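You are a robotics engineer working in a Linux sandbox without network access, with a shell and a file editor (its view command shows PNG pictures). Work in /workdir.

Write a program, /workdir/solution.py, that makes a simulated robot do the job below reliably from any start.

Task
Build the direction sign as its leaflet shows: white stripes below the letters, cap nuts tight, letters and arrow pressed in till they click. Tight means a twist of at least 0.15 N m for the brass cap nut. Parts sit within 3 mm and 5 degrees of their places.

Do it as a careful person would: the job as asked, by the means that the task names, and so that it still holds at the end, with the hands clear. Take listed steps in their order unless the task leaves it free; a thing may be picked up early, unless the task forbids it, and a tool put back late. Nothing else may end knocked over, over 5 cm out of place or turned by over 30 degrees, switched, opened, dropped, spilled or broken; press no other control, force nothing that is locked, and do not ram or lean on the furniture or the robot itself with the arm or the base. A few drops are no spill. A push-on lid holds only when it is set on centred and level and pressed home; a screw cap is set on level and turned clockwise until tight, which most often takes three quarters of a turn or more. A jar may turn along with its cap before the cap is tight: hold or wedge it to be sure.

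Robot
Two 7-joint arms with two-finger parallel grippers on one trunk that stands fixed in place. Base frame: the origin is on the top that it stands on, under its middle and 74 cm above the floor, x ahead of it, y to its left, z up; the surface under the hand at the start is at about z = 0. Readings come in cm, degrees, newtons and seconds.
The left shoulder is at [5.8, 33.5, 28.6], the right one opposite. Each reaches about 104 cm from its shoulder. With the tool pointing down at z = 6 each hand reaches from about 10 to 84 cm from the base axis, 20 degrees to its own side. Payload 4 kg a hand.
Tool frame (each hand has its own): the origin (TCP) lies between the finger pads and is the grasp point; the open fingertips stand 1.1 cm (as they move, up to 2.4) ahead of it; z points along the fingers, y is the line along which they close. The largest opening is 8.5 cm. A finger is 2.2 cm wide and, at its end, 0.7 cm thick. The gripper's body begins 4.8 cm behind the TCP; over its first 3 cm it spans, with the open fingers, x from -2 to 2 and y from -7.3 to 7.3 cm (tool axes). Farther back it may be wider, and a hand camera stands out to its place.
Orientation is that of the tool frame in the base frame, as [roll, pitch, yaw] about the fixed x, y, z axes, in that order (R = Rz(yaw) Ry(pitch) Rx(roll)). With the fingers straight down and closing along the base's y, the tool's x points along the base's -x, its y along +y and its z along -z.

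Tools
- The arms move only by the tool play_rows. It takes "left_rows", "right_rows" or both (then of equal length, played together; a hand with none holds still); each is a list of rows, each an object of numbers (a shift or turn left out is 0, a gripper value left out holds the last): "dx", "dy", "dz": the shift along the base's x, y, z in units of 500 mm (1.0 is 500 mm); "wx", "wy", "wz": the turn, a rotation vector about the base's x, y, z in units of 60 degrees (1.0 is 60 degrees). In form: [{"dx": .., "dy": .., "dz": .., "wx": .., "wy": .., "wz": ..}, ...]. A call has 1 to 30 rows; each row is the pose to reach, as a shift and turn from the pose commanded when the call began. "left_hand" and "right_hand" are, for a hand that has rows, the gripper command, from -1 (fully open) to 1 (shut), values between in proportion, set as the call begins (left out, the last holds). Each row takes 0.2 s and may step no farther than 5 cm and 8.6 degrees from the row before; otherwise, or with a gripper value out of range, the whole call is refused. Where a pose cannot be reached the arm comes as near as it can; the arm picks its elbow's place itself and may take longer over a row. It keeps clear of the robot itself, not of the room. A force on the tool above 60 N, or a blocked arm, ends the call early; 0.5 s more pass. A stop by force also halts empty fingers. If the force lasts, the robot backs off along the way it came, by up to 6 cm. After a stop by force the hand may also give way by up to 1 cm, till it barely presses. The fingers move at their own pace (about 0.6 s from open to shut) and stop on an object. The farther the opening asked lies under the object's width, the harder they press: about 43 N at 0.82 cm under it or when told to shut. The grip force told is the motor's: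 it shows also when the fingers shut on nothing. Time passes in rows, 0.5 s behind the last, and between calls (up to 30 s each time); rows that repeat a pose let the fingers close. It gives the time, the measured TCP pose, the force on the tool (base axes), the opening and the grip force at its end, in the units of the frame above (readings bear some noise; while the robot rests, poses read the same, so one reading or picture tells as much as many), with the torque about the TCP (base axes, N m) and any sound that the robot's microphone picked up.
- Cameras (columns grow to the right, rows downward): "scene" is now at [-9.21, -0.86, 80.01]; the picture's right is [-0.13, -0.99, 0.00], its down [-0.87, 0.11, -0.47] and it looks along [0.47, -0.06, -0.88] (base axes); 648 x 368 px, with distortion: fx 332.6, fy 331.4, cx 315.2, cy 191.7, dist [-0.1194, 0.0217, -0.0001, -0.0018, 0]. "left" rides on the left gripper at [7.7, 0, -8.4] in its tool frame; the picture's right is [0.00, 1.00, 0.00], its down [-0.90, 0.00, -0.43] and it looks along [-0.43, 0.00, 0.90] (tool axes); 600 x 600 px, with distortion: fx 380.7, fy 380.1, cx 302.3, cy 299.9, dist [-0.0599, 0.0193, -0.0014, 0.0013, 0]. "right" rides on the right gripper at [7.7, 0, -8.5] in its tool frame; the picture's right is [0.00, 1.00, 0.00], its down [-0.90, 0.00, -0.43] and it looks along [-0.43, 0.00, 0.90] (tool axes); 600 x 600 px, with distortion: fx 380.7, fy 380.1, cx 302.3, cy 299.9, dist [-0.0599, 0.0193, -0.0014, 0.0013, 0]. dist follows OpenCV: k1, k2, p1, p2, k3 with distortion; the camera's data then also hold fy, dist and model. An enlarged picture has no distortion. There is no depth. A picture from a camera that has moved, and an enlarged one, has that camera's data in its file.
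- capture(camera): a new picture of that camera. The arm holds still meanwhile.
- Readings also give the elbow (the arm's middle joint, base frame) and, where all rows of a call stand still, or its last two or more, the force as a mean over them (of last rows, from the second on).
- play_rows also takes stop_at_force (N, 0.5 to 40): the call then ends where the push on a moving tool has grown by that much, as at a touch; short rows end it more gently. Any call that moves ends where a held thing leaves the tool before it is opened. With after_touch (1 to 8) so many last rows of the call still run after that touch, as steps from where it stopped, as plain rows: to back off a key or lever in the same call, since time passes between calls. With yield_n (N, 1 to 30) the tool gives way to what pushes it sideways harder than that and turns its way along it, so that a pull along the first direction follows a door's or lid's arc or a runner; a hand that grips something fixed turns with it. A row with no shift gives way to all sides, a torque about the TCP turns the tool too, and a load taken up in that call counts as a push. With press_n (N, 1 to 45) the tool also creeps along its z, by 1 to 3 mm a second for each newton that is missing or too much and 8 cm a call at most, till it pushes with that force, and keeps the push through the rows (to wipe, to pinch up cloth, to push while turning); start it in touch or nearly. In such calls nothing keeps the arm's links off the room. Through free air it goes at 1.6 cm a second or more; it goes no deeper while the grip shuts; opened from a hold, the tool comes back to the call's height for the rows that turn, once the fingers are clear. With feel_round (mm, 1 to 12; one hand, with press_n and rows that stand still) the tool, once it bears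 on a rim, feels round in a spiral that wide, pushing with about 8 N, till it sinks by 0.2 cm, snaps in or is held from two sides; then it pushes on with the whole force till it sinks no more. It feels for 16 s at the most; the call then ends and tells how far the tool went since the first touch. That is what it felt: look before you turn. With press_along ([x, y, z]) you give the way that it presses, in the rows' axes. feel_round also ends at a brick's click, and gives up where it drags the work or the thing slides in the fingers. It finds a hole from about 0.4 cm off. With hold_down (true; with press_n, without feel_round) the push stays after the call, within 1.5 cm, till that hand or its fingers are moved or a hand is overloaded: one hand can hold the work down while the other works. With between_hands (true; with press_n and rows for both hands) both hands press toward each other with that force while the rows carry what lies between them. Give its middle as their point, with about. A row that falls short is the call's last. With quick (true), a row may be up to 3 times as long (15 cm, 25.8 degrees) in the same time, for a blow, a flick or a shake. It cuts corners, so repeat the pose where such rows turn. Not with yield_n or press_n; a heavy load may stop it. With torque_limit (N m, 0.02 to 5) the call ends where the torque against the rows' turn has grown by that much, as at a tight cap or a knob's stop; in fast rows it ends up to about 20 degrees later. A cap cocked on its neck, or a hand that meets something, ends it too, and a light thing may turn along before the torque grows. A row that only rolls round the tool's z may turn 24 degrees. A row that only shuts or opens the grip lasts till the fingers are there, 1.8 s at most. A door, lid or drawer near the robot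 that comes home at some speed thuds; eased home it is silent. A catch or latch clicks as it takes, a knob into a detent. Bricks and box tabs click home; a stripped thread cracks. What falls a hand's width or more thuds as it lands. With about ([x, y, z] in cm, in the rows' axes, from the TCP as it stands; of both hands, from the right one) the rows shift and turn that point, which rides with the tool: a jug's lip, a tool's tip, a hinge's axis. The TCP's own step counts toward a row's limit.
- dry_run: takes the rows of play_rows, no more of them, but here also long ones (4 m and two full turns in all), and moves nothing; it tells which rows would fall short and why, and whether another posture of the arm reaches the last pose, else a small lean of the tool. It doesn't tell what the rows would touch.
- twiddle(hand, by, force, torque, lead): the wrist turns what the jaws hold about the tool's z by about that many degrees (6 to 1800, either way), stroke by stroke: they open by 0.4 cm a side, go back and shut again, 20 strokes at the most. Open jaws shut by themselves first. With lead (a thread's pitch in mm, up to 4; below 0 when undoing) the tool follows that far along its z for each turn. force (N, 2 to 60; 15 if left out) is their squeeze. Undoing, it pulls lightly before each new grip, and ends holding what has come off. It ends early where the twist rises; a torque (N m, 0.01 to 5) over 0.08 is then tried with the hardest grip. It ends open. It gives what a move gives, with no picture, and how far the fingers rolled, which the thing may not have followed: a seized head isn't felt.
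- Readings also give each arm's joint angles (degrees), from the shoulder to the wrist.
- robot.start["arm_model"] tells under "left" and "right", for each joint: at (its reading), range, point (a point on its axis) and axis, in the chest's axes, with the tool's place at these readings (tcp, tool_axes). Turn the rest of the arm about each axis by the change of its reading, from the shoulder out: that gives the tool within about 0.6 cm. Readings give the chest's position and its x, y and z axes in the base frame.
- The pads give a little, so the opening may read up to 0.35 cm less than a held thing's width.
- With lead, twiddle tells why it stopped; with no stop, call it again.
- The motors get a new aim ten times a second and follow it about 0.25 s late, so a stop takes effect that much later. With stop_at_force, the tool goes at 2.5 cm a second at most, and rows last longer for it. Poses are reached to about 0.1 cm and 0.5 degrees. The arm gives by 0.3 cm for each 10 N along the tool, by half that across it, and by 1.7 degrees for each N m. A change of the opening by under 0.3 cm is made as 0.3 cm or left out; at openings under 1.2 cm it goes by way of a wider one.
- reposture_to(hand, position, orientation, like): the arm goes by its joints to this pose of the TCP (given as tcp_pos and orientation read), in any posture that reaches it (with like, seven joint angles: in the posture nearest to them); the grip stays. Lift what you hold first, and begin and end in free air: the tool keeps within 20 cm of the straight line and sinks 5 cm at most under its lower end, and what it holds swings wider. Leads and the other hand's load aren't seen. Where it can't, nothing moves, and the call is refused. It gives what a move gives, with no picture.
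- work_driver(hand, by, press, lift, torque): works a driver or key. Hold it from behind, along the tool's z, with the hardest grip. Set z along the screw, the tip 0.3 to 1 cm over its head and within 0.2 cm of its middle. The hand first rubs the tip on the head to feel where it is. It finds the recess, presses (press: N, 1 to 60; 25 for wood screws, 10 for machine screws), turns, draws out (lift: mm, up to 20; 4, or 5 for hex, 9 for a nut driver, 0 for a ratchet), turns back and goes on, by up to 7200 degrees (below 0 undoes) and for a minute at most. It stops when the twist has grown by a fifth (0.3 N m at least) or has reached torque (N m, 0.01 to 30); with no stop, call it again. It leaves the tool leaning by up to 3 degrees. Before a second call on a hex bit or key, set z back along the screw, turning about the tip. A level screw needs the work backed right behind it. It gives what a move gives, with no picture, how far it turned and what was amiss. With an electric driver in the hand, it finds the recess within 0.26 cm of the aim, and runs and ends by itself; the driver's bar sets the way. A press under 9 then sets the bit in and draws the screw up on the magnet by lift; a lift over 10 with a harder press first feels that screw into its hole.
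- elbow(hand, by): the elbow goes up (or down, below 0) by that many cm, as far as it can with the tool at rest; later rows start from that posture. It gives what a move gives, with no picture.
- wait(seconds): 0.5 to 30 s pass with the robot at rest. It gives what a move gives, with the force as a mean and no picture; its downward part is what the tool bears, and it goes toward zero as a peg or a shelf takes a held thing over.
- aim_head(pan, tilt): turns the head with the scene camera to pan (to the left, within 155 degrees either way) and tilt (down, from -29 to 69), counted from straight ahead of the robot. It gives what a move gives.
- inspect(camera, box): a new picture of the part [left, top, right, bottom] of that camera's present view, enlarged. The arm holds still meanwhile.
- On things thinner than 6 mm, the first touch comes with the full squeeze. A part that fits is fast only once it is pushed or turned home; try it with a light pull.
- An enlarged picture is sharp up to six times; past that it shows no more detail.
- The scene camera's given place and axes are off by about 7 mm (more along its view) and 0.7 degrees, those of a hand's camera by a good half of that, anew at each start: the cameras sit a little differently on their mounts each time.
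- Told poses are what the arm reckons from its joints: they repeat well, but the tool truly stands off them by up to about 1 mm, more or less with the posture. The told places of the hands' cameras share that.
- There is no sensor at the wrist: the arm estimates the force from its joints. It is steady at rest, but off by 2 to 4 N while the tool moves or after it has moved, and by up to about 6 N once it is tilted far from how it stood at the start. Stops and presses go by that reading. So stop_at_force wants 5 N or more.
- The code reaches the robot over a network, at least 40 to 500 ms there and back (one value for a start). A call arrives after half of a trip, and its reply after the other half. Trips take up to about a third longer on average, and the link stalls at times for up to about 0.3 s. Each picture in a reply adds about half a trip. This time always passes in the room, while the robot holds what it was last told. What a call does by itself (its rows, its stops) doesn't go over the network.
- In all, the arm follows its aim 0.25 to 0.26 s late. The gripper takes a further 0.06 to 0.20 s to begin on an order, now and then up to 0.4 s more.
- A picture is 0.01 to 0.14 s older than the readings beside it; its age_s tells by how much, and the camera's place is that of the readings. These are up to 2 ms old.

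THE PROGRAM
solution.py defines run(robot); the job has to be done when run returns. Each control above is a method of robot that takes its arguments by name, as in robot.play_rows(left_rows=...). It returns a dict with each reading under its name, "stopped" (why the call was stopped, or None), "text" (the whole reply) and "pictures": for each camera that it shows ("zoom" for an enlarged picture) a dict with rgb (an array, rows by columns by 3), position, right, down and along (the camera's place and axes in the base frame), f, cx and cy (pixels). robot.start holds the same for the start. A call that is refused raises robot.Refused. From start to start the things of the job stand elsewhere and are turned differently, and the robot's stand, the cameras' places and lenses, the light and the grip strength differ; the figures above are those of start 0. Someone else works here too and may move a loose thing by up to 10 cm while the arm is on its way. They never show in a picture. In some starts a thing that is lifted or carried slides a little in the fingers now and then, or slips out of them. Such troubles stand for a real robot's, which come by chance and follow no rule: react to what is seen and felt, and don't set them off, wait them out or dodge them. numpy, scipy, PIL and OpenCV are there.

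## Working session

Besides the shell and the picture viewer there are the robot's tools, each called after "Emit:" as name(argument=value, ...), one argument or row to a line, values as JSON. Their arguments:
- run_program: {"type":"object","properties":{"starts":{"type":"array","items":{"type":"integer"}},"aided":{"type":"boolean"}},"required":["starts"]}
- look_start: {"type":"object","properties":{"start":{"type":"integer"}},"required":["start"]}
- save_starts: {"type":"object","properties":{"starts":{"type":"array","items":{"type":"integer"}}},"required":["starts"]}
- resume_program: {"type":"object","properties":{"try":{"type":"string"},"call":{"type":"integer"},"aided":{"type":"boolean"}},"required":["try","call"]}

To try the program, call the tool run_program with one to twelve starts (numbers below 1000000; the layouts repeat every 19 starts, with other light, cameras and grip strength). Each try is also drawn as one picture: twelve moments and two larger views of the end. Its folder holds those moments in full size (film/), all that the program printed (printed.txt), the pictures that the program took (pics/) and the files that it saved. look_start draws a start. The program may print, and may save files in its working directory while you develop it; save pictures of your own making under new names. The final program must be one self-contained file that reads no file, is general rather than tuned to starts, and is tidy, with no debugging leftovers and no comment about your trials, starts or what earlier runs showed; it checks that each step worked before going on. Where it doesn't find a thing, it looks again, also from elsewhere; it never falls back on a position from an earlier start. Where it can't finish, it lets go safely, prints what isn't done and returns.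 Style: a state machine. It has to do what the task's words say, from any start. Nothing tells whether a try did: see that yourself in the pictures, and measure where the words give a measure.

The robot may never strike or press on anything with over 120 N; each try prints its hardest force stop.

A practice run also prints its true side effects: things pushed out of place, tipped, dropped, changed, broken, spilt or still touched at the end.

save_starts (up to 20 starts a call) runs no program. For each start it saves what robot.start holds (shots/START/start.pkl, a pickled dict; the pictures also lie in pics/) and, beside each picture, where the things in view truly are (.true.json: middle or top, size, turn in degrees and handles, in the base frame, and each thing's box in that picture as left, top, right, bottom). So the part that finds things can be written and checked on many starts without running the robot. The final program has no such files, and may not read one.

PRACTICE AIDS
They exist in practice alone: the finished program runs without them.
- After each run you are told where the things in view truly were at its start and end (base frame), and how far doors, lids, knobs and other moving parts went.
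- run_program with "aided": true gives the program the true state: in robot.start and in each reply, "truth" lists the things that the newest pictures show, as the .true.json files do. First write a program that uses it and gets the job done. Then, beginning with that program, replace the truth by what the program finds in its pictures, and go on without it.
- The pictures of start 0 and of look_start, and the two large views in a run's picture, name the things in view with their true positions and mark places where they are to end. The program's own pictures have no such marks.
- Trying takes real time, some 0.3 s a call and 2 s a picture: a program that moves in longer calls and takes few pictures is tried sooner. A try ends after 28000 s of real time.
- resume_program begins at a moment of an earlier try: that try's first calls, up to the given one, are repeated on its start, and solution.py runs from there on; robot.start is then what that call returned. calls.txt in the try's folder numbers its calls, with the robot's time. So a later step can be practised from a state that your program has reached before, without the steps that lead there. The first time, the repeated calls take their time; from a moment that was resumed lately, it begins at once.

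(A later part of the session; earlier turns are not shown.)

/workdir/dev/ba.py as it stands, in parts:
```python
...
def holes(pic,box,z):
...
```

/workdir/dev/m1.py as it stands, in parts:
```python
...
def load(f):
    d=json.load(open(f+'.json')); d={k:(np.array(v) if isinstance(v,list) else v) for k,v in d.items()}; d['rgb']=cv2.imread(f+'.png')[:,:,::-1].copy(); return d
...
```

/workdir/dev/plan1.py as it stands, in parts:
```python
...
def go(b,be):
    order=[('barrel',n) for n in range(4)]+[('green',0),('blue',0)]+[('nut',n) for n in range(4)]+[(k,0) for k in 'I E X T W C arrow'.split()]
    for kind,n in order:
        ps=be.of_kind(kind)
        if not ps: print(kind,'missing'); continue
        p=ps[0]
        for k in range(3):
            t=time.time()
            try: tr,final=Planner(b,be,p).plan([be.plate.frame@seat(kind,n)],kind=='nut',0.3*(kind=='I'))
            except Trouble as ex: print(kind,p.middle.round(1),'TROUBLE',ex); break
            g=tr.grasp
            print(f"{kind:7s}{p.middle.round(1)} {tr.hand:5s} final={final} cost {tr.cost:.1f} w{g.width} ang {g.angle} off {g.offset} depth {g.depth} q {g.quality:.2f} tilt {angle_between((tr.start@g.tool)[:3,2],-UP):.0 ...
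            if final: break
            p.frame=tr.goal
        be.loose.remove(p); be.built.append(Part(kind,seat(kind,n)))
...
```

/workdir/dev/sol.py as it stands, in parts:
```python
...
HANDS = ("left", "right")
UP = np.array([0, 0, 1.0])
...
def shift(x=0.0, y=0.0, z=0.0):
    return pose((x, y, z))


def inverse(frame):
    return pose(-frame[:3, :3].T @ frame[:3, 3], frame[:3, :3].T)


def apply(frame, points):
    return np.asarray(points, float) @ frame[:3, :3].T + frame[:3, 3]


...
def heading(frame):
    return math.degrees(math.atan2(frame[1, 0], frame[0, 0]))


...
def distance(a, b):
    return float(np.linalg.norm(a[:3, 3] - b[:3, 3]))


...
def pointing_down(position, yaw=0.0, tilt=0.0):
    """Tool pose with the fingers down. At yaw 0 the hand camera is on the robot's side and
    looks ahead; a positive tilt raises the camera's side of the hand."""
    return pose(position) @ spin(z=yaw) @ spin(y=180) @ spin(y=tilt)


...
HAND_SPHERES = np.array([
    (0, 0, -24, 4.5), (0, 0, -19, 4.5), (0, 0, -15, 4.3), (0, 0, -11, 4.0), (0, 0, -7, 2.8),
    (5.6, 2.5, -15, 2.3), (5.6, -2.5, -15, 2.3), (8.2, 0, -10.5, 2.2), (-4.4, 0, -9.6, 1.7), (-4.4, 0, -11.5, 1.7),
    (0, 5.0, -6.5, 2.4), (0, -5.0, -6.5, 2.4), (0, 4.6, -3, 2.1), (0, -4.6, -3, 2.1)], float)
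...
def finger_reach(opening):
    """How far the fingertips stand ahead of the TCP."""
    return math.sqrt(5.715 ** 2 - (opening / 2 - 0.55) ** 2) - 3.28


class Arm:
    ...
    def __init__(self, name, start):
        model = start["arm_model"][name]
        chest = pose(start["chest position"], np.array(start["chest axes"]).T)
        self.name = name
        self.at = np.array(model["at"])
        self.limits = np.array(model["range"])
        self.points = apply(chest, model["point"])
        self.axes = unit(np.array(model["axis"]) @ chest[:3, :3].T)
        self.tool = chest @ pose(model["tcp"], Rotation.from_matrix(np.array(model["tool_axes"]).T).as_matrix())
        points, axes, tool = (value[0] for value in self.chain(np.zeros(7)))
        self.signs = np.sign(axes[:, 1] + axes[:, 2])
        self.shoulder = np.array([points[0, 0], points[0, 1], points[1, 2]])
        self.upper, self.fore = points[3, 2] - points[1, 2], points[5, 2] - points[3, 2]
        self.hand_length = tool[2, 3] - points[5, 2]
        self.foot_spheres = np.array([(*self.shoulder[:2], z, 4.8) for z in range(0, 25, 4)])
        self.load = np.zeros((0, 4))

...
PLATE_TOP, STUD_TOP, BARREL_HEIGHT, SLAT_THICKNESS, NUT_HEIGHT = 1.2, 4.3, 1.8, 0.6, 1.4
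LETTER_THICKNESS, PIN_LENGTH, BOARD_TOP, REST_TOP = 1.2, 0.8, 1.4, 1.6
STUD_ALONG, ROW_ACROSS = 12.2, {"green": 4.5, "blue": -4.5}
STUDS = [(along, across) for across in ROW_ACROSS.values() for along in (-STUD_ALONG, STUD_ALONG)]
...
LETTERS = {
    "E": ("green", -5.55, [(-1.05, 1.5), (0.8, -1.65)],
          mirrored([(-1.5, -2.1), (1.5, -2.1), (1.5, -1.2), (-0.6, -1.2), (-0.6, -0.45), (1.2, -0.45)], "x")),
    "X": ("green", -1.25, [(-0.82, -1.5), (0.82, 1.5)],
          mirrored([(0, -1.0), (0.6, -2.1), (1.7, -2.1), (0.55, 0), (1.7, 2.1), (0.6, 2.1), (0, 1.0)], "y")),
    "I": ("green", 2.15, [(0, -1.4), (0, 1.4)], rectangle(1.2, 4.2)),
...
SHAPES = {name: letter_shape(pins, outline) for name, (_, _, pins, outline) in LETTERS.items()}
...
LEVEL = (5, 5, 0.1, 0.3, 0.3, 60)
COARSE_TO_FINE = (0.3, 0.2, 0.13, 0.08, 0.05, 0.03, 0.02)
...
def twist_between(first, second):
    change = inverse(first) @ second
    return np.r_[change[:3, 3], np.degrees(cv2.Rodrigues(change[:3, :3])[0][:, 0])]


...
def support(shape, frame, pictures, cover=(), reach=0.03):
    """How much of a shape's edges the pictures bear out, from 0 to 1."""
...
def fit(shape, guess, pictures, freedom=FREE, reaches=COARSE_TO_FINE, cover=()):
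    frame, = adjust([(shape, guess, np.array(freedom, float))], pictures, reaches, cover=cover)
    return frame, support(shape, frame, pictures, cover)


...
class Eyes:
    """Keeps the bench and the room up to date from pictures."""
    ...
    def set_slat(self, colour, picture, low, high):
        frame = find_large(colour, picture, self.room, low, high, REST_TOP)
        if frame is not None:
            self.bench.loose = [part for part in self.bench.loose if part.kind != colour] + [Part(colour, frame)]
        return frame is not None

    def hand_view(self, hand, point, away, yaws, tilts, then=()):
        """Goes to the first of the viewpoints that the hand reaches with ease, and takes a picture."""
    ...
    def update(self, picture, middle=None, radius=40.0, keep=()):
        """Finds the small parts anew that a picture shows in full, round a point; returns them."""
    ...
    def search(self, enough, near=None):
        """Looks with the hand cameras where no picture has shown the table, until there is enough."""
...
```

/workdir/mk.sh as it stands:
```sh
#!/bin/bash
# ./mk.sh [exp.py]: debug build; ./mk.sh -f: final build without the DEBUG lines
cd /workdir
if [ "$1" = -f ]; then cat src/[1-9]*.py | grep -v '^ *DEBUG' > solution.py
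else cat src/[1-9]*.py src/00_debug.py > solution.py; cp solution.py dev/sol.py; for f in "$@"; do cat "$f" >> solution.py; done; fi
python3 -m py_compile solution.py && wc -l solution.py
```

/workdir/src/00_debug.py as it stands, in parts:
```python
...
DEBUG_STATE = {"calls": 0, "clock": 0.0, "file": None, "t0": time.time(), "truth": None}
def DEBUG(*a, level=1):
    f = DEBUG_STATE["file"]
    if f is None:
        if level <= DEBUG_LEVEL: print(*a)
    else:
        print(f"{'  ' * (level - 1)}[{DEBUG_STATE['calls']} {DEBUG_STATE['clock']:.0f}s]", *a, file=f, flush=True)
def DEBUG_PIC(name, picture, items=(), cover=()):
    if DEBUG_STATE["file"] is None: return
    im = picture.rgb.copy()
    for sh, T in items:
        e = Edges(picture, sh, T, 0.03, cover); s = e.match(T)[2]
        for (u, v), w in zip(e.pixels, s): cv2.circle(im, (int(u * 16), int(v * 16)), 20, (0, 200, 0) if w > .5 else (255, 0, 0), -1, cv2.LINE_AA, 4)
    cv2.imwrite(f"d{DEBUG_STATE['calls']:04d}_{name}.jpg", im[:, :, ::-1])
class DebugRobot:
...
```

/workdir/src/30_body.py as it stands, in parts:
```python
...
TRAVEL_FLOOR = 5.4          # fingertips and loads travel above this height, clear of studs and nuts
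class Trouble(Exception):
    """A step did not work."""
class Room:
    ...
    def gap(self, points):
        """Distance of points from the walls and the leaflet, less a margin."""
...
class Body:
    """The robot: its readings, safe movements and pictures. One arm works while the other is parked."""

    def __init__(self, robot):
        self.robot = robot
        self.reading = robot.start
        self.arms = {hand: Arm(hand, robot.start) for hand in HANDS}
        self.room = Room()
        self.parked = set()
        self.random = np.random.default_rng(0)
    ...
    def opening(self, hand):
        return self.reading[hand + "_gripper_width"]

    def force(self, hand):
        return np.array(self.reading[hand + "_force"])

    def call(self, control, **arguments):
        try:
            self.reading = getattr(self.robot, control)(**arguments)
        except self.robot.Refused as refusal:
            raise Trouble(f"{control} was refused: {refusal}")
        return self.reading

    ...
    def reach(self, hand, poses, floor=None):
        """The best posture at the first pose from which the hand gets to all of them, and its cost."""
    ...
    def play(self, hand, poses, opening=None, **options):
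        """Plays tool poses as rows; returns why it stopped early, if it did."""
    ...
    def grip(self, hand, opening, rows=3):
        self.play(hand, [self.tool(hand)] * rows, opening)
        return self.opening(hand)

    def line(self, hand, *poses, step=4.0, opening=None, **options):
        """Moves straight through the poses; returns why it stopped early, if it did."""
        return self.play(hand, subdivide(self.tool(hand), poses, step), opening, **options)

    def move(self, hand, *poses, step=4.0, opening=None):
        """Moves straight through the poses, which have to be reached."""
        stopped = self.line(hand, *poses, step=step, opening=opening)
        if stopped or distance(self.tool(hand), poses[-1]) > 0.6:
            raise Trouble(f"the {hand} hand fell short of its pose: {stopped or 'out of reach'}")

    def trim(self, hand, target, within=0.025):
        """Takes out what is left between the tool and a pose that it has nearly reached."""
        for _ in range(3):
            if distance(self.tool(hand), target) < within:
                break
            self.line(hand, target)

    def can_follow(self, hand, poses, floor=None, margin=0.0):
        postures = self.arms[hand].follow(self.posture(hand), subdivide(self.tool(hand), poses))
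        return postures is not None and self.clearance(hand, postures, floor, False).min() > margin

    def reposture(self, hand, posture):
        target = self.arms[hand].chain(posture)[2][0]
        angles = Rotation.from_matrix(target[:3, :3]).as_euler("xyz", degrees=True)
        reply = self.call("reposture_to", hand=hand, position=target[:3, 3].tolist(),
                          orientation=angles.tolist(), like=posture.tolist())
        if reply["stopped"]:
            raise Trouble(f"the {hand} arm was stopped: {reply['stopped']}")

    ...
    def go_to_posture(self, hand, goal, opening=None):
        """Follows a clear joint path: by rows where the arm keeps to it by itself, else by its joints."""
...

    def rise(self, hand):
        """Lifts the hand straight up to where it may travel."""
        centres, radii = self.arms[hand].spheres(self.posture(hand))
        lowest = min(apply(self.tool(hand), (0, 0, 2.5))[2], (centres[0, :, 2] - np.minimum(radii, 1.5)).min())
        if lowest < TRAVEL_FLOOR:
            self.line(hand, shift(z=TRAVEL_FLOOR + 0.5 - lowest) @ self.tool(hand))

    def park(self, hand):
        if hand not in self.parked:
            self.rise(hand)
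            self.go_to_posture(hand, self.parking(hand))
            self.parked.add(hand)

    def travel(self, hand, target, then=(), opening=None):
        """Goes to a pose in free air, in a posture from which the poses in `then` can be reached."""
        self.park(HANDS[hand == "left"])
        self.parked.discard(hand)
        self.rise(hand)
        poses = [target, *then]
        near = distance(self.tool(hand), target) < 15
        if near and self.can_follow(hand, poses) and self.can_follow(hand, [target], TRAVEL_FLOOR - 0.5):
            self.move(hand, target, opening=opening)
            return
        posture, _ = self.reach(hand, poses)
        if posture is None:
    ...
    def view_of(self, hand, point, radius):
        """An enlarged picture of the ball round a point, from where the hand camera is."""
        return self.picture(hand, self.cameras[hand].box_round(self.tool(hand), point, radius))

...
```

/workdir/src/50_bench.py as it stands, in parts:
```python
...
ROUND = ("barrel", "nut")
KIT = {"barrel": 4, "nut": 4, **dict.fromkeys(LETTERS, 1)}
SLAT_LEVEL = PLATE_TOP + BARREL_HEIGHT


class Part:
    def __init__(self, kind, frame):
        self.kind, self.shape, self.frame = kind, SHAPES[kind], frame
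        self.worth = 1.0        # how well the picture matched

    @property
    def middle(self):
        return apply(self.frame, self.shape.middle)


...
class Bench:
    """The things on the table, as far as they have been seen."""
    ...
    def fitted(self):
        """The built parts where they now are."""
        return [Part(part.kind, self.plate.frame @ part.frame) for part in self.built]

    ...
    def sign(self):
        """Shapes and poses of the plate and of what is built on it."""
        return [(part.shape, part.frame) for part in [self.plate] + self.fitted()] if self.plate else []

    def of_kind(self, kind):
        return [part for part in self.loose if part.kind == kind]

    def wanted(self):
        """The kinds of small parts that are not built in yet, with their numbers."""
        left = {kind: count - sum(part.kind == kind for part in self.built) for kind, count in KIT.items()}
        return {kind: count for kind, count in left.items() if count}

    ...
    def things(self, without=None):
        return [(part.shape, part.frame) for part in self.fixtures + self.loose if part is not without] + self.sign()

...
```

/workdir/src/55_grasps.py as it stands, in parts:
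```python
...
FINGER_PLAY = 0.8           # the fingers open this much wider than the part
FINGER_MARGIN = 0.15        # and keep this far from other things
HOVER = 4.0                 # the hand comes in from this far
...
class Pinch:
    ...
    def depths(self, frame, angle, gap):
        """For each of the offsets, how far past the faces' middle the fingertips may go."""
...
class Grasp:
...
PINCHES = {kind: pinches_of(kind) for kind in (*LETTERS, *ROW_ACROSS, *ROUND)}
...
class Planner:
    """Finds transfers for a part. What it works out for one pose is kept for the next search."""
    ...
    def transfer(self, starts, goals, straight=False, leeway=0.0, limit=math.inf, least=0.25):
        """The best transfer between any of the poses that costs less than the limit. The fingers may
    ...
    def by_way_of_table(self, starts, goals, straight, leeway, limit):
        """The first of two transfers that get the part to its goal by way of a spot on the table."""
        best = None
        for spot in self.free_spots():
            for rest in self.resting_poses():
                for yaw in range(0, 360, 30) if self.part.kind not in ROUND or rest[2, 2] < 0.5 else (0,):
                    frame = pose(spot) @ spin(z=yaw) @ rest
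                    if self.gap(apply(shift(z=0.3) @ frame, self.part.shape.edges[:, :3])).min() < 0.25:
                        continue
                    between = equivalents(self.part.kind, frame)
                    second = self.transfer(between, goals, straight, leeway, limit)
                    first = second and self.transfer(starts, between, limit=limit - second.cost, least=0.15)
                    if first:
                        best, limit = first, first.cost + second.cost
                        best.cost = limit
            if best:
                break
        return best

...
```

```bash
cd /workdir && python3 - <<'EOF'
import re
def sub(path, old, new, count=1):
    s=open(path).read(); assert old in s, (path, old); open(path,'w').write(s.replace(old,new,count))

# bench: seats and order
sub('src/50_bench.py','''SLAT_LEVEL = PLATE_TOP + BARREL_HEIGHT

''','''ORDER = ("barrel", "green", "blue", "nut", "I", "E", "X", "T", "W", "C", "arrow")
SLAT_LEVEL = PLATE_TOP + BARREL_HEIGHT


def seats(kind):
    """Where parts of this kind belong, relative to the plate."""
    if kind in ROUND:
        return [shift(*stud, PLATE_TOP if kind == "barrel" else SLAT_LEVEL + SLAT_THICKNESS) for stud in STUDS]
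    if kind in ROW_ACROSS:
        return [shift(0, ROW_ACROSS[kind], SLAT_LEVEL)]
    colour, place = LETTERS[kind][:2]
    return [seats(colour)[0] @ shift(place, 0, SLAT_THICKNESS)]


def entry_depth(kind):
    """How far above its seat a part meets its studs or holes."""
    return PIN_LENGTH if kind in LETTERS else STUD_TOP - seats(kind)[0][2, 3]

''')
sub('src/50_bench.py','''        self.worth = 1.0        # how well the picture matched
''','''        self.worth = 1.0        # how well the picture matched
        self.failures = 0
''')
sub('src/50_bench.py','''    def wanted(self):''','''    def free_seats(self, kind):
        taken = [part.middle for part in self.built if part.kind == kind]
        return [seat for seat in seats(kind) if all(np.linalg.norm(seat[:3, 3] - middle) > 3 for middle in taken)]

    def next_kind(self):
        return next((kind for kind in ORDER if self.free_seats(kind)), None)

    def wanted(self):''')

# body: raised poses
sub('src/30_body.py','''    def rise(self, hand):
        """Lifts the hand straight up to where it may travel."""
        centres, radii = self.arms[hand].spheres(self.posture(hand))
        lowest = min(apply(self.tool(hand), (0, 0, 2.5))[2], (centres[0, :, 2] - np.minimum(radii, 1.5)).min())
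        if lowest < TRAVEL_FLOOR:
            self.line(hand, shift(z=TRAVEL_FLOOR + 0.5 - lowest) @ self.tool(hand))
''','''    def raised(self, hand, tool):
        """The lowest pose straight above this one at which the hand and its load may travel."""
        spheres = np.concatenate([HAND_SPHERES, self.arms[hand].load, [(0, 0, 2.5, 0)]])
        lowest = (apply(tool, spheres[:, :3])[:, 2] - np.minimum(spheres[:, 3], 1.5)).min()
        return tool if lowest > TRAVEL_FLOOR else shift(z=TRAVEL_FLOOR + 0.5 - lowest) @ tool

    def rise(self, hand):
        above = self.raised(hand, self.tool(hand))
        if distance(above, self.tool(hand)) > 0.1:
            self.move(hand, above, step=2.5)
''')
sub('src/30_body.py','''        self.rise(hand)
        poses = [target, *then]
        near = distance(self.tool(hand), target) < 15
        if near and self.can_follow(hand, poses) and self.can_follow(hand, [target], TRAVEL_FLOOR - 0.5):
            self.move(hand, target, opening=opening)
            return
        posture, _ = self.reach(hand, poses)
        if posture is None:
            raise Trouble(f"the {hand} hand cannot reach its pose")
        self.go_to_posture(hand, posture, opening)
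        if then and not self.can_follow(hand, poses):
            self.reposture(hand, posture)
        if opening is not None and abs(self.opening(hand) - opening) > 0.3:
            self.grip(hand, opening)
''','''        self.rise(hand)
        above = self.raised(hand, target)
        poses = [above, target, *then]
        near = distance(self.tool(hand), above) < 15
        if not (near and self.can_follow(hand, poses) and self.can_follow(hand, [above], TRAVEL_FLOOR - 0.5)):
            posture, _ = self.reach(hand, poses)
            if posture is None:
                raise Trouble(f"the {hand} hand cannot reach its pose")
            self.go_to_posture(hand, posture, opening)
            if not self.can_follow(hand, poses):
                self.reposture(hand, posture)
        self.move(hand, above, target, opening=opening)
''')

# planner: closer to the table, more leeway
sub('src/55_grasps.py','FINGER_MARGIN = 0.15 ','FINGER_MARGIN = 0.12 ')
EOF
cat > src/75_watching.py <<'EOF'

# ---------------------------------------------------------------- looking at the work

IN_SEAT = (0.06, 0.06, 0.03, 0.1, 0.1, 0.3)         # the play of a part in its seat


class Watcher:
    """Finds single parts and the sign exactly, with the hand cameras."""

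    def __init__(self, eyes):
        self.eyes, self.body, self.bench = eyes, eyes.body, eyes.bench

    def view_from_above(self, point, away, hand, yaw):
        """Brings a camera over a point, that of the given hand if it can; returns the hand."""
        for hand in (hand, HANDS[hand == "left"]):
            if self.eyes.hand_view(hand, point, away, yaw + np.array([0, 30, -30, 60, -60, 90, -90, 135, -135, 180]), (20, 5, 35, -15)):
                return hand
        raise Trouble("no camera gets a view of the place")

    def find_again(self, part, hand, yaw):
        """Looks at a loose part and its neighbours anew; returns the part, or None, and the picture."""
        self.bench.loose.remove(part)
        slat = part.kind in ROW_ACROSS
        for away, radius in ((42, 32),) if slat else ((24, 9), (36, 17)):
            hand = self.view_from_above(part.middle, away, hand, yaw)
            picture = self.body.view_of(hand, part.middle, radius)
            if slat:
                self.eyes.set_slat(part.kind, picture, part.middle[:2] - radius, part.middle[:2] + radius)
            else:
                self.eyes.update(picture, part.middle, radius)
            found = [other for other in self.bench.of_kind(part.kind) if np.linalg.norm(other.middle - part.middle) < radius]
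            if found:
                again = min(found, key=lambda other: np.linalg.norm(other.middle - part.middle))
                again.failures = part.failures
                return again, picture
        return None, None

    def refine(self, hand, part, frame, earlier):
        """The pose of a loose part from an earlier picture and a new one, or None if it has moved."""
        close = self.body.view_of(hand, part.middle, part.shape.radius + 1.2)
        cover = self.bench.things(part)
        freedom = (0.5, 0.5, 0.2, 1, 1, 0.1) if part.kind in ROUND else (0.5, 0.5, 0.3, 8, 8, 8)
        if part.kind in ROW_ACROSS:
            freedom = (0.5, 0.5, 0.1, 0.3, 0.3, 2)
        found, _ = fit(part.shape, frame, [earlier, close], freedom, COARSE_TO_FINE[1:], cover)
        shares = [support(part.shape, found, [picture], cover) for picture in (earlier, close)]
        DEBUG("refined", part.kind, apply(found, part.shape.middle), twist_between(frame, found).round(2), np.round(shares, 2))
        DEBUG_PIC("refine", close, [(part.shape, found)], cover)
        return found if min(shares) > 0.3 else None

    def in_hand(self, hand, part, held, picture):
        """How a part lies in the fingers, in the tool frame, or None."""
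        tool = self.body.tool(hand)
        pinched = np.abs(held[1, :3]) > 0.7
        freedom = np.r_[np.where(pinched, 0.05, 0.5), np.where(pinched, 6, 0.5)]
        found, share = fit(part.shape, tool @ held, [picture], freedom)
        DEBUG("in hand", part.kind, twist_between(tool @ held, found).round(3), round(share, 2), "opening", self.body.opening(hand))
        DEBUG_PIC("hand", picture, [(part.shape, found)])
        return inverse(tool) @ found if share > 0.3 else None

    def locate_sign(self, pictures, reaches=COARSE_TO_FINE):
        """Fits the plate and the slats on it to the pictures; tells whether they bear that out."""
        bench = self.bench
        before = bench.plate.frame
        cover = bench.sign()[1:] + [(part.shape, part.frame) for part in bench.fixtures + bench.loose]
        frame, share = fit(bench.plate.shape, before, pictures, LEVEL, reaches, cover)
        DEBUG("plate", frame[:3, 3], round(heading(frame), 2), twist_between(before, frame).round(3), round(share, 2))
        DEBUG_PIC("plate", pictures[-1], [(bench.plate.shape, frame)], cover)
        if share < 0.35:
            return False
        bench.plate.frame = frame
        for part in bench.built:
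            if part.kind in ROW_ACROSS:
                cover = [(other.shape, other.frame) for other in bench.fitted() if other.kind not in ("barrel", part.kind)]
                seat = frame @ seats(part.kind)[0]
                found, share = fit(part.shape, seat, pictures, IN_SEAT, COARSE_TO_FINE[3:], cover)
                part.frame = inverse(frame) @ found
                DEBUG("slat", part.kind, twist_between(seat, found).round(3), round(share, 2), level=2)
        return True

    def seated(self, hand, kind, seat):
        """The pose of a part near its seat, relative to the seat, and how well a picture bears it out."""
        shape, frame = SHAPES[kind], self.bench.plate.frame @ seat
        picture = self.body.view_of(hand, apply(frame, shape.middle), shape.radius + 1.5)
        found, share = fit(shape, frame, [picture], (0.1, 0.1, 0.5, 3, 3, 2), cover=self.bench.sign())
        DEBUG("seated", kind, twist_between(frame, found).round(3), round(share, 2))
        DEBUG_PIC("seated", picture, [(shape, found)], self.bench.sign())
        return inverse(frame) @ found, share
EOF
cat > src/80_job.py <<'EOF'

# ---------------------------------------------------------------- the job

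NUT_TORQUE, NUT_LEAD = 0.25, 1.0
PRESS_FORCE = 45


def load_spheres(shape, held):
    """Spheres round a held part, in the tool frame."""
    if shape.radius < 4:
        return np.array([(*apply(held, shape.middle), shape.radius)])
    return np.array([(*apply(held, (x, y, 0.3)), 2.0) for x in np.linspace(-12.6, 12.6, 10) for y in (-1.5, 1.5)])


class Job:
    """A state machine: each state is a method that returns the next one."""

    def __init__(self, robot):
        self.body, self.bench = Body(robot), Bench()
        self.eyes = Eyes(self.body, self.bench)
        self.watcher = Watcher(self.eyes)
        self.hand = HANDS[0]
        self.part = self.transfer = self.seat = self.held = self.first_view = None
        self.misses = 0

    def run(self, state):
        while state:
            DEBUG_STEP(self, state)
            state = state()

    def tool_for(self, height):
        """The tool pose at which the held part is so far above its seat."""
        goal = self.transfer.goal if self.seat is None else self.bench.plate.frame @ self.seat
        return shift(z=height) @ goal @ inverse(self.held)

    def height(self):
        return (self.body.tool(self.hand) - self.tool_for(0))[2, 3]

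    def plan(self):
        kind, plate = self.part.kind, self.bench.plate.frame
        goals = [plate @ seat for seat in self.bench.free_seats(kind)]
        self.transfer, final = Planner(self.body, self.bench, self.part).plan(goals, kind == "nut", 0.55 * (kind == "I"))
        self.hand, self.seat = self.transfer.hand, inverse(plate) @ self.transfer.goal if final else None
        DEBUG("plan", kind, self.part.middle.round(1), self.hand, "final" if final else "by way of", self.transfer.goal[:3, 3].round(1), "cost", round(self.transfer.cost, 1), "grasp", self.transfer.grasp.width, self.transfer.grasp.angle, self.transfer.grasp.offset, self.transfer.grasp.depth, round(self.transfer.grasp.quality, 2))

    def set_up(self):
        self.eyes.set_up()
        return self.choose

    def choose(self):
        kind = self.bench.next_kind()
        if kind is None:
            return self.finish
        if not self.eyes.search(lambda: self.bench.of_kind(kind)):
            raise Trouble(f"no {kind} was found")
        here = self.body.tool(self.hand)[:3, 3]
        self.part = min(self.bench.of_kind(kind), key=lambda part: (part.failures, np.linalg.norm(part.middle - here)))
        self.plan()
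        return self.look

    def look(self):
        across = (self.transfer.start @ self.transfer.grasp.tool)[:3, 1]
        self.part, self.first_view = self.watcher.find_again(self.part, self.hand, math.degrees(math.atan2(-across[0], across[1])))
        if self.part is None:
            return self.choose
        self.plan()
        return self.take

    def take(self):
        body, hand, part, grasp = self.body, self.hand, self.part, self.transfer.grasp
        tool = self.transfer.start @ grasp.tool
        body.travel(hand, tool @ shift(z=-HOVER), [tool], grasp.width + FINGER_PLAY)
        frame = self.watcher.refine(hand, part, self.transfer.start, self.first_view)
        if frame is None:
            return self.look
        part.frame = frame
        depth = grasp.pinch.depths(frame, grasp.angle, lambda points: self.bench.gap(points, part))[grasp.offset]
        grasp = Grasp(grasp.pinch, grasp.angle, grasp.offset, min(depth, grasp.depth), grasp.flipped)
        tool = frame @ grasp.tool
        body.move(hand, tool @ shift(z=-HOVER), tool @ shift(z=-2.2), step=2)
        stopped = body.line(hand, tool, step=0.5, stop_at_force=10)
        if stopped:
            raise Trouble("the fingers touched something")
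        body.trim(hand, tool, 0.05)
        width = body.grip(hand, 0, 1)
        DEBUG("gripped", width, body.reading[hand + "_finger_force"], body.force(hand), twist_between(tool, body.tool(hand)).round(3))
        if abs(width - grasp.width + 0.15) > 0.4:
            raise Trouble("the grasp missed")
        self.held = inverse(grasp.tool)
        self.bench.loose.remove(part)
        body.arms[hand].load = load_spheres(part.shape, self.held)
        body.rise(hand)
        self.misses = 0
        return self.put_down if self.seat is None else self.aim

    def check_held(self):
        part = self.part
        picture = self.body.view_of(self.hand, apply(self.body.tool(self.hand) @ self.held, part.shape.middle), part.shape.radius + 1.5)
        held = self.watcher.in_hand(self.hand, part, self.held, picture)
        if held is None:
            raise Trouble(f"the {part.kind} is not in the fingers as it should be")
        self.held = held
        return picture

    def with_load(self, picture):
        picture.cover.append((self.part.shape, self.body.tool(self.hand) @ self.held))
        return picture

    def let_go(self):
        body, hand = self.body, self.hand
        body.grip(hand, self.transfer.grasp.width + FINGER_PLAY, 2)
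        body.arms[hand].load = np.zeros((0, 4))
        self.held = None
        body.move(hand, body.tool(hand) @ shift(z=-HOVER), step=1.5)

    def put_down(self):
        body, hand = self.body, self.hand
        body.travel(hand, self.tool_for(3), [self.tool_for(0)])
        self.check_held()
        body.move(hand, self.tool_for(1))
        body.line(hand, self.tool_for(0), step=0.25, stop_at_force=8)
        self.part.frame = body.tool(hand) @ self.held
        self.bench.loose.append(self.part)
        self.let_go()
        return self.choose

    def aim(self):
        body, hand, entry = self.body, self.hand, entry_depth(self.part.kind)
        body.travel(hand, self.tool_for(entry + 8), [self.tool_for(0)])
        far = self.with_load(body.picture(hand))
        if not self.watcher.locate_sign([far], (0.6, 0.4) + COARSE_TO_FINE):
            raise Trouble("the backplate has moved")
        self.check_held()
        body.move(hand, self.tool_for(entry + 2))
        close = self.with_load(self.check_held())
        near = self.with_load(body.picture(hand))
        if not self.watcher.locate_sign([far, near, close], COARSE_TO_FINE[2:]):
            raise Trouble("the backplate has moved")
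        return self.insert

    def insert(self):
        body, hand, kind = self.body, self.hand, self.part.kind
        entry = entry_depth(kind)
        body.move(hand, self.tool_for(entry + 0.4), step=1)
        body.trim(hand, self.tool_for(entry + 0.4))
        DEBUG("over the seat", twist_between(self.tool_for(entry + 0.4), body.tool(hand)).round(3), body.force(hand))
        stopped = body.line(hand, self.tool_for(0.4 if kind == "I" else 0.0), step=0.2, stop_at_force=10)
        DEBUG("inserted", kind, "height", round(self.height(), 3), stopped, body.force(hand), twist_between(self.tool_for(self.height()), body.tool(hand)).round(3))
        if self.height() > entry - 0.15:
            self.misses += 1
            if self.misses > 2:
                raise Trouble(f"the {kind} does not go in")
            return self.aim
        return self.tighten if kind == "nut" else self.release

    def tighten(self):
        body, hand = self.body, self.hand
        for _ in range(3):
            reply = body.call("twiddle", hand=hand, by=720, torque=NUT_TORQUE, lead=NUT_LEAD)
            DEBUG("twiddled", round(self.height(), 3), body.opening(hand), reply["stopped"], {k: v for k, v in reply.items() if not k.startswith(("left", "right", "text", "pictures", "truth", "chest"))})
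            if reply["stopped"]:
                break
        return self.release

    def release(self):
        self.let_go()
        if self.part.kind in LETTERS:
            return self.press
        return self.check

    def press(self):
        body, hand, part = self.body, self.hand, self.part
        self.watcher.seated(hand, part.kind, self.seat)
        top = apply(self.bench.plate.frame @ self.seat, (*np.mean(LETTERS[part.kind][2], axis=0), LETTER_THICKNESS))
        across = body.tool(hand)[:3, 1]
        tool = pointing_down(top + finger_reach(0) * UP, math.degrees(math.atan2(-across[0], across[1])))
        body.travel(hand, shift(z=2) @ tool, [tool], 0)
        stopped = body.line(hand, tool, step=0.3, stop_at_force=8)
        DEBUG("touch", (body.tool(hand) - tool)[2, 3].round(3), stopped, body.force(hand))
        body.play(hand, [body.tool(hand)] * 12, press_n=PRESS_FORCE)
        DEBUG("pressed", (body.tool(hand) - tool)[2, 3].round(3), body.force(hand), body.reading["text"].split("\n")[0])
        body.move(hand, shift(z=HOVER) @ tool, opening=5)
        return self.check

    def check(self):
        off, share = self.watcher.seated(self.hand, self.part.kind, self.seat)
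        self.bench.built.append(Part(self.part.kind, self.seat))
        self.part = None
        return self.choose

    def finish(self):
        for hand in HANDS:
            self.body.park(hand)
        return None


def run(robot):
    DEBUG; robot = DebugRobot(robot)
    job = Job(robot) if "arm_model" in robot.start else None
    DEBUG; return DEBUG_RUN(robot, job)
    job.run(job.set_up)
EOF
cat >> src/00_debug.py <<'EOF'
DEBUG_RESUME = None      # (run folder, call)
DEBUG_STOP = None        # function(job, state) -> True to end the run
class DebugEnd(BaseException): pass
def debug_ids():
    ids = {("shape", k): v for k, v in SHAPES.items()}
    ids.update({("pinch", k, i): p for k, ps in PINCHES.items() for i, p in enumerate(ps)})
    return ids
def debug_dump(obj, path):
    back = {id(v): k for k, v in debug_ids().items()}
    class P(pickle.Pickler):
        def persistent_id(self, o): return ("robot",) if isinstance(o, DebugRobot) else back.get(id(o))
        def reducer_override(self, o):
            if isinstance(o, Picture): o.smoothed = {}
            return NotImplemented
    import gzip
    with gzip.open(path, "wb", 1) as f: P(f).dump(obj)
def debug_load(path, robot=None):
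    ids = debug_ids(); ids[("robot",)] = robot
    class U(pickle.Unpickler):
        def persistent_load(self, k): return ids[tuple(k)]
        def find_class(self, m, n): return globals()[n] if n in globals() and not m.startswith(("numpy", "builtins", "copy", "scipy")) else super().find_class(m, n)
    import gzip
    with gzip.open(path, "rb") as f: return U(f).load()
def DEBUG_STEP(job, state):
    DEBUG("==", state.__name__, job.part.kind if job.part else "", job.hand, f"cpu {time.process_time():.0f}")
    if DEBUG_STATE["file"] is not None:
        import sys
        sys.modules.setdefault(Job.__module__, type(sys)(Job.__module__)).__dict__.update({k: v for k, v in globals().items() if isinstance(v, type)})
        debug_dump((job, state.__name__, DEBUG_STATE["calls"]), f"s{DEBUG_STATE['calls']:04d}.pkz")
    if DEBUG_STOP and DEBUG_STOP(job, state): raise DebugEnd()
def DEBUG_RUN(robot, job):
    import traceback
    try:
        if DEBUG_RESUME:
            job, name, DEBUG_STATE["calls"] = debug_load(f"/workdir/runs/{DEBUG_RESUME[0]}/s{DEBUG_RESUME[1]:04d}.pkz", robot)
            job.run(getattr(job, DEBUG_RESUME[2] if len(DEBUG_RESUME) > 2 else name))
        else:
            job.run(job.set_up)
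    except DebugEnd: pass
    except Exception:
        DEBUG(traceback.format_exc()); print("CRASH", traceback.format_exc()[-300:])
    print("end at call", DEBUG_STATE["calls"], "clock", DEBUG_STATE["clock"], "cpu", round(time.process_time()))
EOF
python3 - <<'EOF'
p='/workdir/src/80_job.py'; s=open(p).read()
s=s.replace('''    job = Job(robot) if "arm_model" in robot.start else None
    DEBUG; return DEBUG_RUN(robot, job)
''','''    DEBUG; return DEBUG_RUN(robot, None if DEBUG_RESUME else Job(robot))
    job = Job(robot)
''')
open(p,'w').write(s)
EOF
./mk.sh && cd dev && sed -i "s/0.3\*(kind=='I')/0.55*(kind=='I')/" plan1.py && timeout 500 python3 plan1.py | grep '^I'
```

```text
2062 solution.py
I      [49.2 36.7  0.6] left  final=False cost 9.1 w1.2 ang 0 off 0 depth 0.45 q 0.83 tilt 1/0 goal [48.3 -0.5  0.6] 1.9s
I      [48.   0.   0.6] right final=True cost 7.4 w4.2 ang -45 off 0.275 depth -0.15 q 0.31 tilt 45/45 goal [ 37.9 -11.3   3.6] 5.3s
I      [19.9  9.5  0.7] right final=False cost 8.0 w1.2 ang 0 off 0 depth 0.35 q 0.75 tilt 8/0 goal [36.3 -4.5  0.6] 1.7s
I      [36.  -4.   0.6] right final=True cost 6.3 w4.2 ang 45 off -0.275 depth -0.15 q 0.31 tilt 45/45 goal [ 39.2 -29.2   3.6] 4.6s
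```

Emit:
run_program(
  starts=[0],
  aided=true,
)

```text
start 0: the program ran to its end; ended at 342 s after 198 calls; force stops 0; side effects: way slat blue is still touched; picture: runs/010_start0/film.png
truly, at the start (base frame, cm): dark sign backplate middle [33.3, -9.1, 2.2], turned -91.0 degrees; green sign slat middle [37.2, -38.0, 1.9], turned 0.0 degrees; blue sign slat middle [37.2, -47.0, 1.9], turned 0.0 degrees; standoff barrel middle [21.5, -16.5, 0.9], turned -173.0 degrees; standoff barrel middle [13.1, 1.3, 0.9], turned -54.0 degrees; standoff barrel middle [47.4, -1.1, 0.9], turned 20.0 degrees; standoff barrel middle [47.1, -7.0, 0.9], turned 109.0 degrees; brass cap nut middle [48.1, -14.1, 0.7], turned -158.0 degrees; brass cap nut middle [40.3, -32.3, 0.7], turned 98.0 degrees; brass cap nut middle [30.2, -57.0, 0.7], turned -40.0 degrees; brass cap nut middle [20.5, -27.5, 0.7], turned -156.0 degrees; white letter e middle [61.9, 26.9, 1.0], turned -113.0 degrees; white letter x middle [34.1, 41.6, 1.0], turned -93.0 degrees; white letter i middle [48.7, 37.0, 0.6], turned 139.0 degrees; white letter t middle [47.3, 7.8, 0.8], turned 86.0 degrees; white letter w middle [27.6, 11.8, 0.9], turned -150.0 degrees
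truly, at the end (base frame, cm): dark sign backplate middle [33.3, -9.1, 2.2], turned -91.0 degrees; green sign slat middle [37.8, -9.1, 3.3], turned -91.0 degrees; blue sign slat middle [28.8, -8.9, 12.4], turned -90.0 degrees; standoff barrel middle [28.6, -21.3, 2.1], turned -174.0 degrees; standoff barrel middle [28.9, 3.1, 2.1], turned -83.0 degrees; standoff barrel middle [37.6, -21.4, 2.1], turned 112.0 degrees; brass cap nut middle [30.2, -57.0, 0.7], turned -40.0 degrees; brass cap nut middle [20.5, -27.5, 0.7], turned -156.0 degrees; white letter e middle [61.9, 26.9, 1.0], turned -113.0 degrees; white letter x middle [34.1, 41.6, 1.0], turned -93.0 degrees; white letter i middle [48.7, 37.0, 0.6], turned 139.0 degrees; white letter t middle [47.3, 7.8, 0.8], turned 86.0 degrees; white letter w middle [27.6, 11.8, 0.9], turned -150.0 degrees; white letter c middle [7.3, 10.7, 0.9], turned 121.0 degrees; white pinned arrow middle [17.4, -7.3, 1.0], turned -87.0 degrees; direction sign leaflet middle [62.2, -5.2, 13.3], turned -93.0 degrees
CRASH cent call last):
  File "solution.py", line 2058, in DEBUG_RUN
    job.run(job.set_up)
    ~~~~~~~^^^^^^^^^^^^
  File "solution.py", line 1817, in run
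    state = state()
  File "solution.py", line 1920, in aim
    raise Trouble("the backplate has moved")
<run_path>.Trouble: the backplate has moved

end at call 198 clock 341.4 cpu 41
```

```bash
cd /workdir && grep -v '^  ' runs/010_start0/log.txt | sed -n '24,200p' | cut -c1-220
```

```text
[50 85s] seen scene
[50 85s] seen scene
[50 85s] seen scene ('nut', [30.1, -56.8, 0.6], 0.84)
[50 85s] seen scene
[50 85s] seen scene
[50 85s] == choose  left cpu 16
[50 85s] plan barrel [13.1  1.2  0.9] right final [29.   3.1  1.2] cost 0.3 grasp 1.88 0 0.0 0.75 0.89
[50 85s] == look barrel right cpu 19
[50 85s] reposture right [-12. -25.  -3.  75.  -5. 108. 129.] [ 106.   12.    0.  133.   35.   35. -105.]
[53 121s] seen right ('barrel', [13.1, 1.3, 0.9], 0.89)
[53 121s] plan barrel [13.1  1.3  0.9] right final [29.   3.1  1.2] cost 0.2 grasp 1.88 0 0.0 0.75 0.89
[53 121s] == take barrel right cpu 22
[55 126s] refined barrel [13.075  1.276  0.927] [ 0.01 -0.01  0.02 -0.12 -0.04  0.  ] [0.79 0.94]
[60 133s] gripped 1.87 43.5 [1.2 2.4 1.7] [-0.004  0.037 -0.022 -0.007  0.184  0.   ]
[61 134s] == aim barrel right cpu 22
[64 137s] plate [33.268 -9.115 -0.074] -90.57 [ 0.01  -0.168 -0.074  0.252 -0.001 -0.109] 0.73
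[65 137s] in hand barrel [ 0.004  0.053  0.028 -0.207  0.866  0.02 ] 0.96 opening 1.87
[67 140s] in hand barrel [-0.047  0.012 -0.     0.017 -0.16   0.02 ] 0.97 opening 1.87
[68 140s] plate [33.248 -9.104 -0.09 ] -90.64 [-0.011 -0.02  -0.016  0.056 -0.026 -0.076] 0.8
[68 140s] == insert barrel right cpu 23
[72 145s] over the seat [0.024 0.085 0.024 0.032 0.088 0.373] [ 0.1  1.3 -0.2]
[73 149s] inserted barrel height 0.176 None [0.4 0.1 5.8] [ 0.014 -0.036  0.     0.041  0.187 -0.127]
[73 149s] == release barrel right cpu 23
[75 153s] == check barrel right cpu 23
[76 153s] seated barrel [ 0.071  0.005  0.276  0.161  0.644 -0.033] 0.99
[76 153s] == choose  right cpu 23
[76 153s] plan barrel [47.4 -1.1  0.9] right final [37.9  3.   1.1] cost 0.1 grasp 1.88 0 0.0 0.75 0.89
[76 153s] == look barrel right cpu 25
[77 156s] reposture right [ 51.  34. -11. 108.  11.  38. -68.] [ 23.  49.   0.  63. -16.  80. 132.]
[80 168s] seen right ('barrel', [47.1, -6.9, 0.9], 0.85) ('barrel', [47.5, -1.0, 0.9], 0.81)
[80 168s] plan barrel [47.5 -1.   0.9] right final [37.9  3.   1.1] cost 0.1 grasp 1.88 0 0.0 0.75 0.89
[80 168s] == take barrel right cpu 29
[82 174s] refined barrel [47.438 -1.01   0.876] [ 0.04 -0.   -0.03  0.07 -0.39  0.  ] [0.71 0.92]
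[88 182s] gripped 1.87 42.3 [ 0.5  0.8 -2.5] [ 0.002  0.03  -0.072  0.014  0.455 -0.201]
[89 184s] == aim barrel right cpu 30
[91 185s] plate [33.233 -9.138 -0.146] -90.65 [ 0.035 -0.015 -0.056 -0.28   0.102 -0.006] 0.76
[92 185s] in hand barrel [-0.013 -0.039  0.019  0.265  1.144 -0.014] 0.93 opening 1.87
[94 188s] in hand barrel [ 0.006  0.029  0.006  0.023 -0.    -0.   ] 0.98 opening 1.87
[95 188s] plate [33.243 -9.122 -0.124] -90.67 [-0.016  0.01   0.022 -0.112  0.035 -0.025] 0.75
[95 188s] == insert barrel right cpu 30
[99 193s] over the seat [-0.006  0.011 -0.022 -0.263  0.225  0.288] [-1.   0.1 -0.3]
[100 197s] inserted barrel height 0.171 None [-2.5  0.   1.7] [ 0.006 -0.008  0.    -0.054 -0.271 -0.115]
[100 197s] == release barrel right cpu 30
[102 200s] == check barrel right cpu 30
[103 200s] seated barrel [ 0.022 -0.032  0.302 -0.021  0.404  0.065] 1.0
[103 200s] == choose  right cpu 31
[103 200s] plan barrel [47.1 -6.9  0.9] left final [ 37.6 -21.4   1. ] cost 0.1 grasp 1.88 0 0.0 0.75 0.89
[103 200s] == look barrel left cpu 32
[104 203s] reposture right [ 52.  38.   7.  98.  -8.  45. 109.] [  0. -25.   0.  75.   0. 108. 109.]
[108 214s] seen left ('nut', [48.2, -14.1, 0.6], 0.89) ('barrel', [47.1, -7.0, 0.9], 0.82)
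[108 214s] plan barrel [47.1 -7.   0.9] left final [ 37.6 -21.4   1. ] cost 0.1 grasp 1.88 0 0.0 0.75 0.89
[108 214s] == take barrel left cpu 34
[110 219s] refined barrel [47.135 -6.998  0.984] [ 0.01 -0.05  0.08 -0.46  0.   -0.  ] [0.68 0.96]
[114 225s] gripped 1.85 42.7 [1.3 1.9 0.4] [ 0.02  -0.034 -0.074  0.251 -0.029  0.199]
[115 226s] == aim barrel left cpu 34
[118 230s] plate [33.23  -9.213 -0.1  ] -89.74 [ 0.091 -0.012  0.024  0.469  0.059  0.931] 0.56
[119 230s] in hand barrel [ 0.08   0.018 -0.073 -0.036  0.599 -0.   ] 0.98 opening 1.85
[121 232s] in hand barrel [-0.049  0.017  0.002 -0.017  0.06  -0.   ] 0.97 opening 1.85
[122 232s] plate [33.22  -9.214 -0.077] -89.85 [ 0.001 -0.01   0.024  0.027 -0.081 -0.104] 0.7
[122 232s] == insert barrel left cpu 35
[126 237s] over the seat [-0.013 -0.039 -0.062 -0.232  0.223  0.022] [-0.1  0.7 -1.4]
[127 242s] inserted barrel height 0.182 None [-0.7  1.7  5.3] [ 0.056  0.026  0.001 -0.032 -0.277  0.024]
[127 242s] == release barrel left cpu 35
[129 244s] == check barrel left cpu 35
[130 244s] seated barrel [ 0.029 -0.094  0.224 -0.323  0.792  0.056] 0.97
[130 244s] == choose  left cpu 35
[130 244s] plan barrel [ 21.4 -16.5   0.9] left final [ 28.7 -21.4   1.1] cost 0.2 grasp 1.88 0 0.0 0.75 0.89
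[130 244s] == look barrel left cpu 36
[134 250s] seen left ('barrel', [21.5, -16.5, 0.9], 0.84)
[134 250s] plan barrel [ 21.5 -16.5   0.9] left final [ 28.7 -21.4   1.1] cost 0.1 grasp 1.88 0 0.0 0.75 0.89
[134 250s] == take barrel left cpu 37
[136 253s] refined barrel [ 21.559 -16.486   0.893] [ 0.03 -0.01 -0.01 -0.13 -0.16 -0.  ] [0.7 0.9]
[140 259s] gripped 1.87 42.8 [ 1.3 -1.9 -1.1] [ 0.005  0.061  0.005  0.114 -0.16  -0.401]
[141 260s] == aim barrel left cpu 37
[143 262s] plate [33.288 -9.143 -0.154] -90.26 [-0.071  0.067 -0.078  0.071 -0.174 -0.412] 0.78
[144 262s] in hand barrel [ 0.066 -0.062  0.105  0.021  0.538 -0.036] 0.98 opening 1.87
[146 264s] in hand barrel [ 0.024 -0.013 -0.065 -0.072  0.048 -0.027] 0.96 opening 1.87
[147 264s] plate [33.268 -9.153 -0.205] -90.08 [ 0.01  -0.02  -0.051 -0.225 -0.188  0.18 ] 0.81
[147 264s] == insert barrel left cpu 38
[151 270s] over the seat [ 0.013 -0.02   0.063 -0.085 -0.474 -0.171] [-0.9  1.  -0.4]
[152 274s] inserted barrel height 0.187 None [-0.7  0.1  2.5] [ 0.048  0.023  0.001 -0.089  0.124  0.233]
[152 274s] == release barrel left cpu 38
[154 277s] == check barrel left cpu 38
[155 277s] seated barrel [ 0.026 -0.029  0.361  0.356  0.516 -0.074] 0.98
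[155 277s] == choose  left cpu 38
[155 277s] plan green [ 37.2 -37.8   1.9] right final [37.8 -9.1  2.8] cost 0.5 grasp 5.8 0 0 0.9 1.0
[155 277s] == look green right cpu 38
[160 288s] large green 0.81
[160 288s] plan green [ 37.2 -37.9   1.8] right final [37.8 -9.1  2.8] cost 0.5 grasp 5.8 0 0 0.9 1.0
[160 288s] == take green right cpu 39
[163 292s] refined green [ 37.1   -37.966   1.917] [-0.06 -0.06  0.14 -0.23 -0.13 -0.06] [0.63 0.68]
[166 298s] gripped 5.8 42.5 [0.  1.3 1.6] [ 0.035 -0.022 -0.014  0.013  0.48   0.38 ]
[167 299s] == aim green right cpu 39
[170 304s] plate [33.197 -8.941 -0.206] -90.52 [-0.212 -0.071  0.    -0.     0.    -0.44 ] 0.99
[171 304s] in hand green [-0.026 -0.091 -0.045 -0.196  0.516  0.492] 0.75 opening 5.8
[173 306s] in hand green [-0.022  0.037  0.052 -0.171 -0.144  0.034] 0.73 opening 5.8
[174 306s] plate [33.253 -9.046 -0.129] -90.52 [ 0.104  0.057  0.077 -0.11   0.045  0.002] 0.44
[174 306s] == insert green right cpu 40
[178 311s] over the seat [ 0.001  0.056 -0.034 -0.221  0.307 -0.05 ] [ 1.9  1.  -0.4]
[179 314s] inserted green height 0.154 None [ 0.7 -0.1  4.6] [-0.04  -0.013 -0.    -0.121  0.006 -0.048]
[179 314s] == release green right cpu 40
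[181 317s] == check green right cpu 40
[182 317s] seated green [-0.002 -0.009  0.176 -0.343 -0.174 -0.144] 0.7
[182 317s] == choose  right cpu 40
[182 317s] plan blue [ 37.2 -46.8   1.9] right final [28.7 -9.   2.9] cost 0.5 grasp 5.8 0 0 0.9 1.0
[182 317s] == look blue right cpu 40
[185 323s] large blue 0.86
[185 323s] plan blue [ 37.2 -46.9   1.8] right final [28.7 -9.   2.9] cost 0.5 grasp 5.8 0 0 0.9 1.0
[185 323s] == take blue right cpu 41
[188 327s] refined blue [ 37.151 -46.967   1.923] [-0.04 -0.03  0.11  0.02 -0.19  0.01] [0.69 0.7 ]
[194 335s] gripped 5.8 43.2 [-0.1  1.4 -0.5] [ 0.023 -0.007  0.013  0.295  0.161 -0.028]
[195 337s] == aim blue right cpu 41
[198 341s] plate [33.253 -9.046 -0.129] -90.52 [0. 0. 0. 0. 0. 0.] 0.0
[198 341s] Traceback (most recent call last):
<run_path>.Trouble: the backplate has moved
```

View /workdir/runs/010_start0/film.png

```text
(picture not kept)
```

```bash
cd /workdir/runs/010_start0 && ls | tr '\n' ' ' | cut -c1-1500; cat ../../dev/mont.py; cd ../../dev && python3 -c "
from mont import mont
import cv2
fs=['d0064_plate','d0118_plate','d0143_plate','d0122_plate','d0067_hand','d0076_seated']
ims=[cv2.imread('../runs/010_start0/'+f+'.jpg') for f in fs]
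import numpy as np
ims=[cv2.resize(i,(600,600)) for i in ims]
cv2.imwrite('../view/a.png',np.vstack([np.hstack(ims[:3]),np.hstack(ims[3:])]))
"
```

```text
calls.txt d0055_refine.jpg d0064_plate.jpg d0065_hand.jpg d0067_hand.jpg d0068_plate.jpg d0076_seated.jpg d0082_refine.jpg d0091_plate.jpg d0092_hand.jpg d0094_hand.jpg d0095_plate.jpg d0103_seated.jpg d0110_refine.jpg d0118_plate.jpg d0119_hand.jpg d0121_hand.jpg d0122_plate.jpg d0130_seated.jpg d0136_refine.jpg d0143_plate.jpg d0144_hand.jpg d0146_hand.jpg d0147_plate.jpg d0155_seated.jpg d0163_refine.jpg d0170_plate.jpg d0171_hand.jpg d0173_hand.jpg d0174_plate.jpg d0182_seated.jpg d0188_refine.jpg d0198_plate.jpg film film.png log.txt pics printed.txt s0000.pkz s0050.pkz s0053.pkz s0061.pkz s0068.pkz s0073.pkz s0075.pkz s0076.pkz s0080.pkz s0089.pkz s0095.pkz s0100.pkz s0102.pkz s0103.pkz s0108.pkz s0115.pkz s0122.pkz s0127.pkz s0129.pkz s0130.pkz s0134.pkz s0141.pkz s0147.pkz s0152.pkz s0154.pkz s0155.pkz s0160.pkz s0167.pkz s0174.pkz s0179.pkz s0181.pkz s0182.pkz s0185.pkz s0195.pkz solution.py 
import cv2,numpy as np
def mont(ims,out,cols=3,size=500,labels=None):
    L=[]
    for i,im in enumerate(ims):
        h,w=im.shape[:2]; k=size/max(h,w)
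        t=np.zeros((size,size,3),np.uint8); r=cv2.resize(im,(int(w*k),int(h*k)),interpolation=cv2.INTER_AREA if k<1 else cv2.INTER_CUBIC)
        t[:r.shape[0],:r.shape[1]]=r if r.ndim==3 else r[...,None]
        if labels: cv2.putText(t,str(labels[i]),(4,18),0,.55,(255,0,255),2)
        L.append(t)
    while len(L)%cols: L.append(np.zeros_like(L[0]))
    cv2.imwrite(out,np.vstack([np.hstack(L[i:i+cols]) for i in range(0,len(L),cols)])[:,:,::-1])
```

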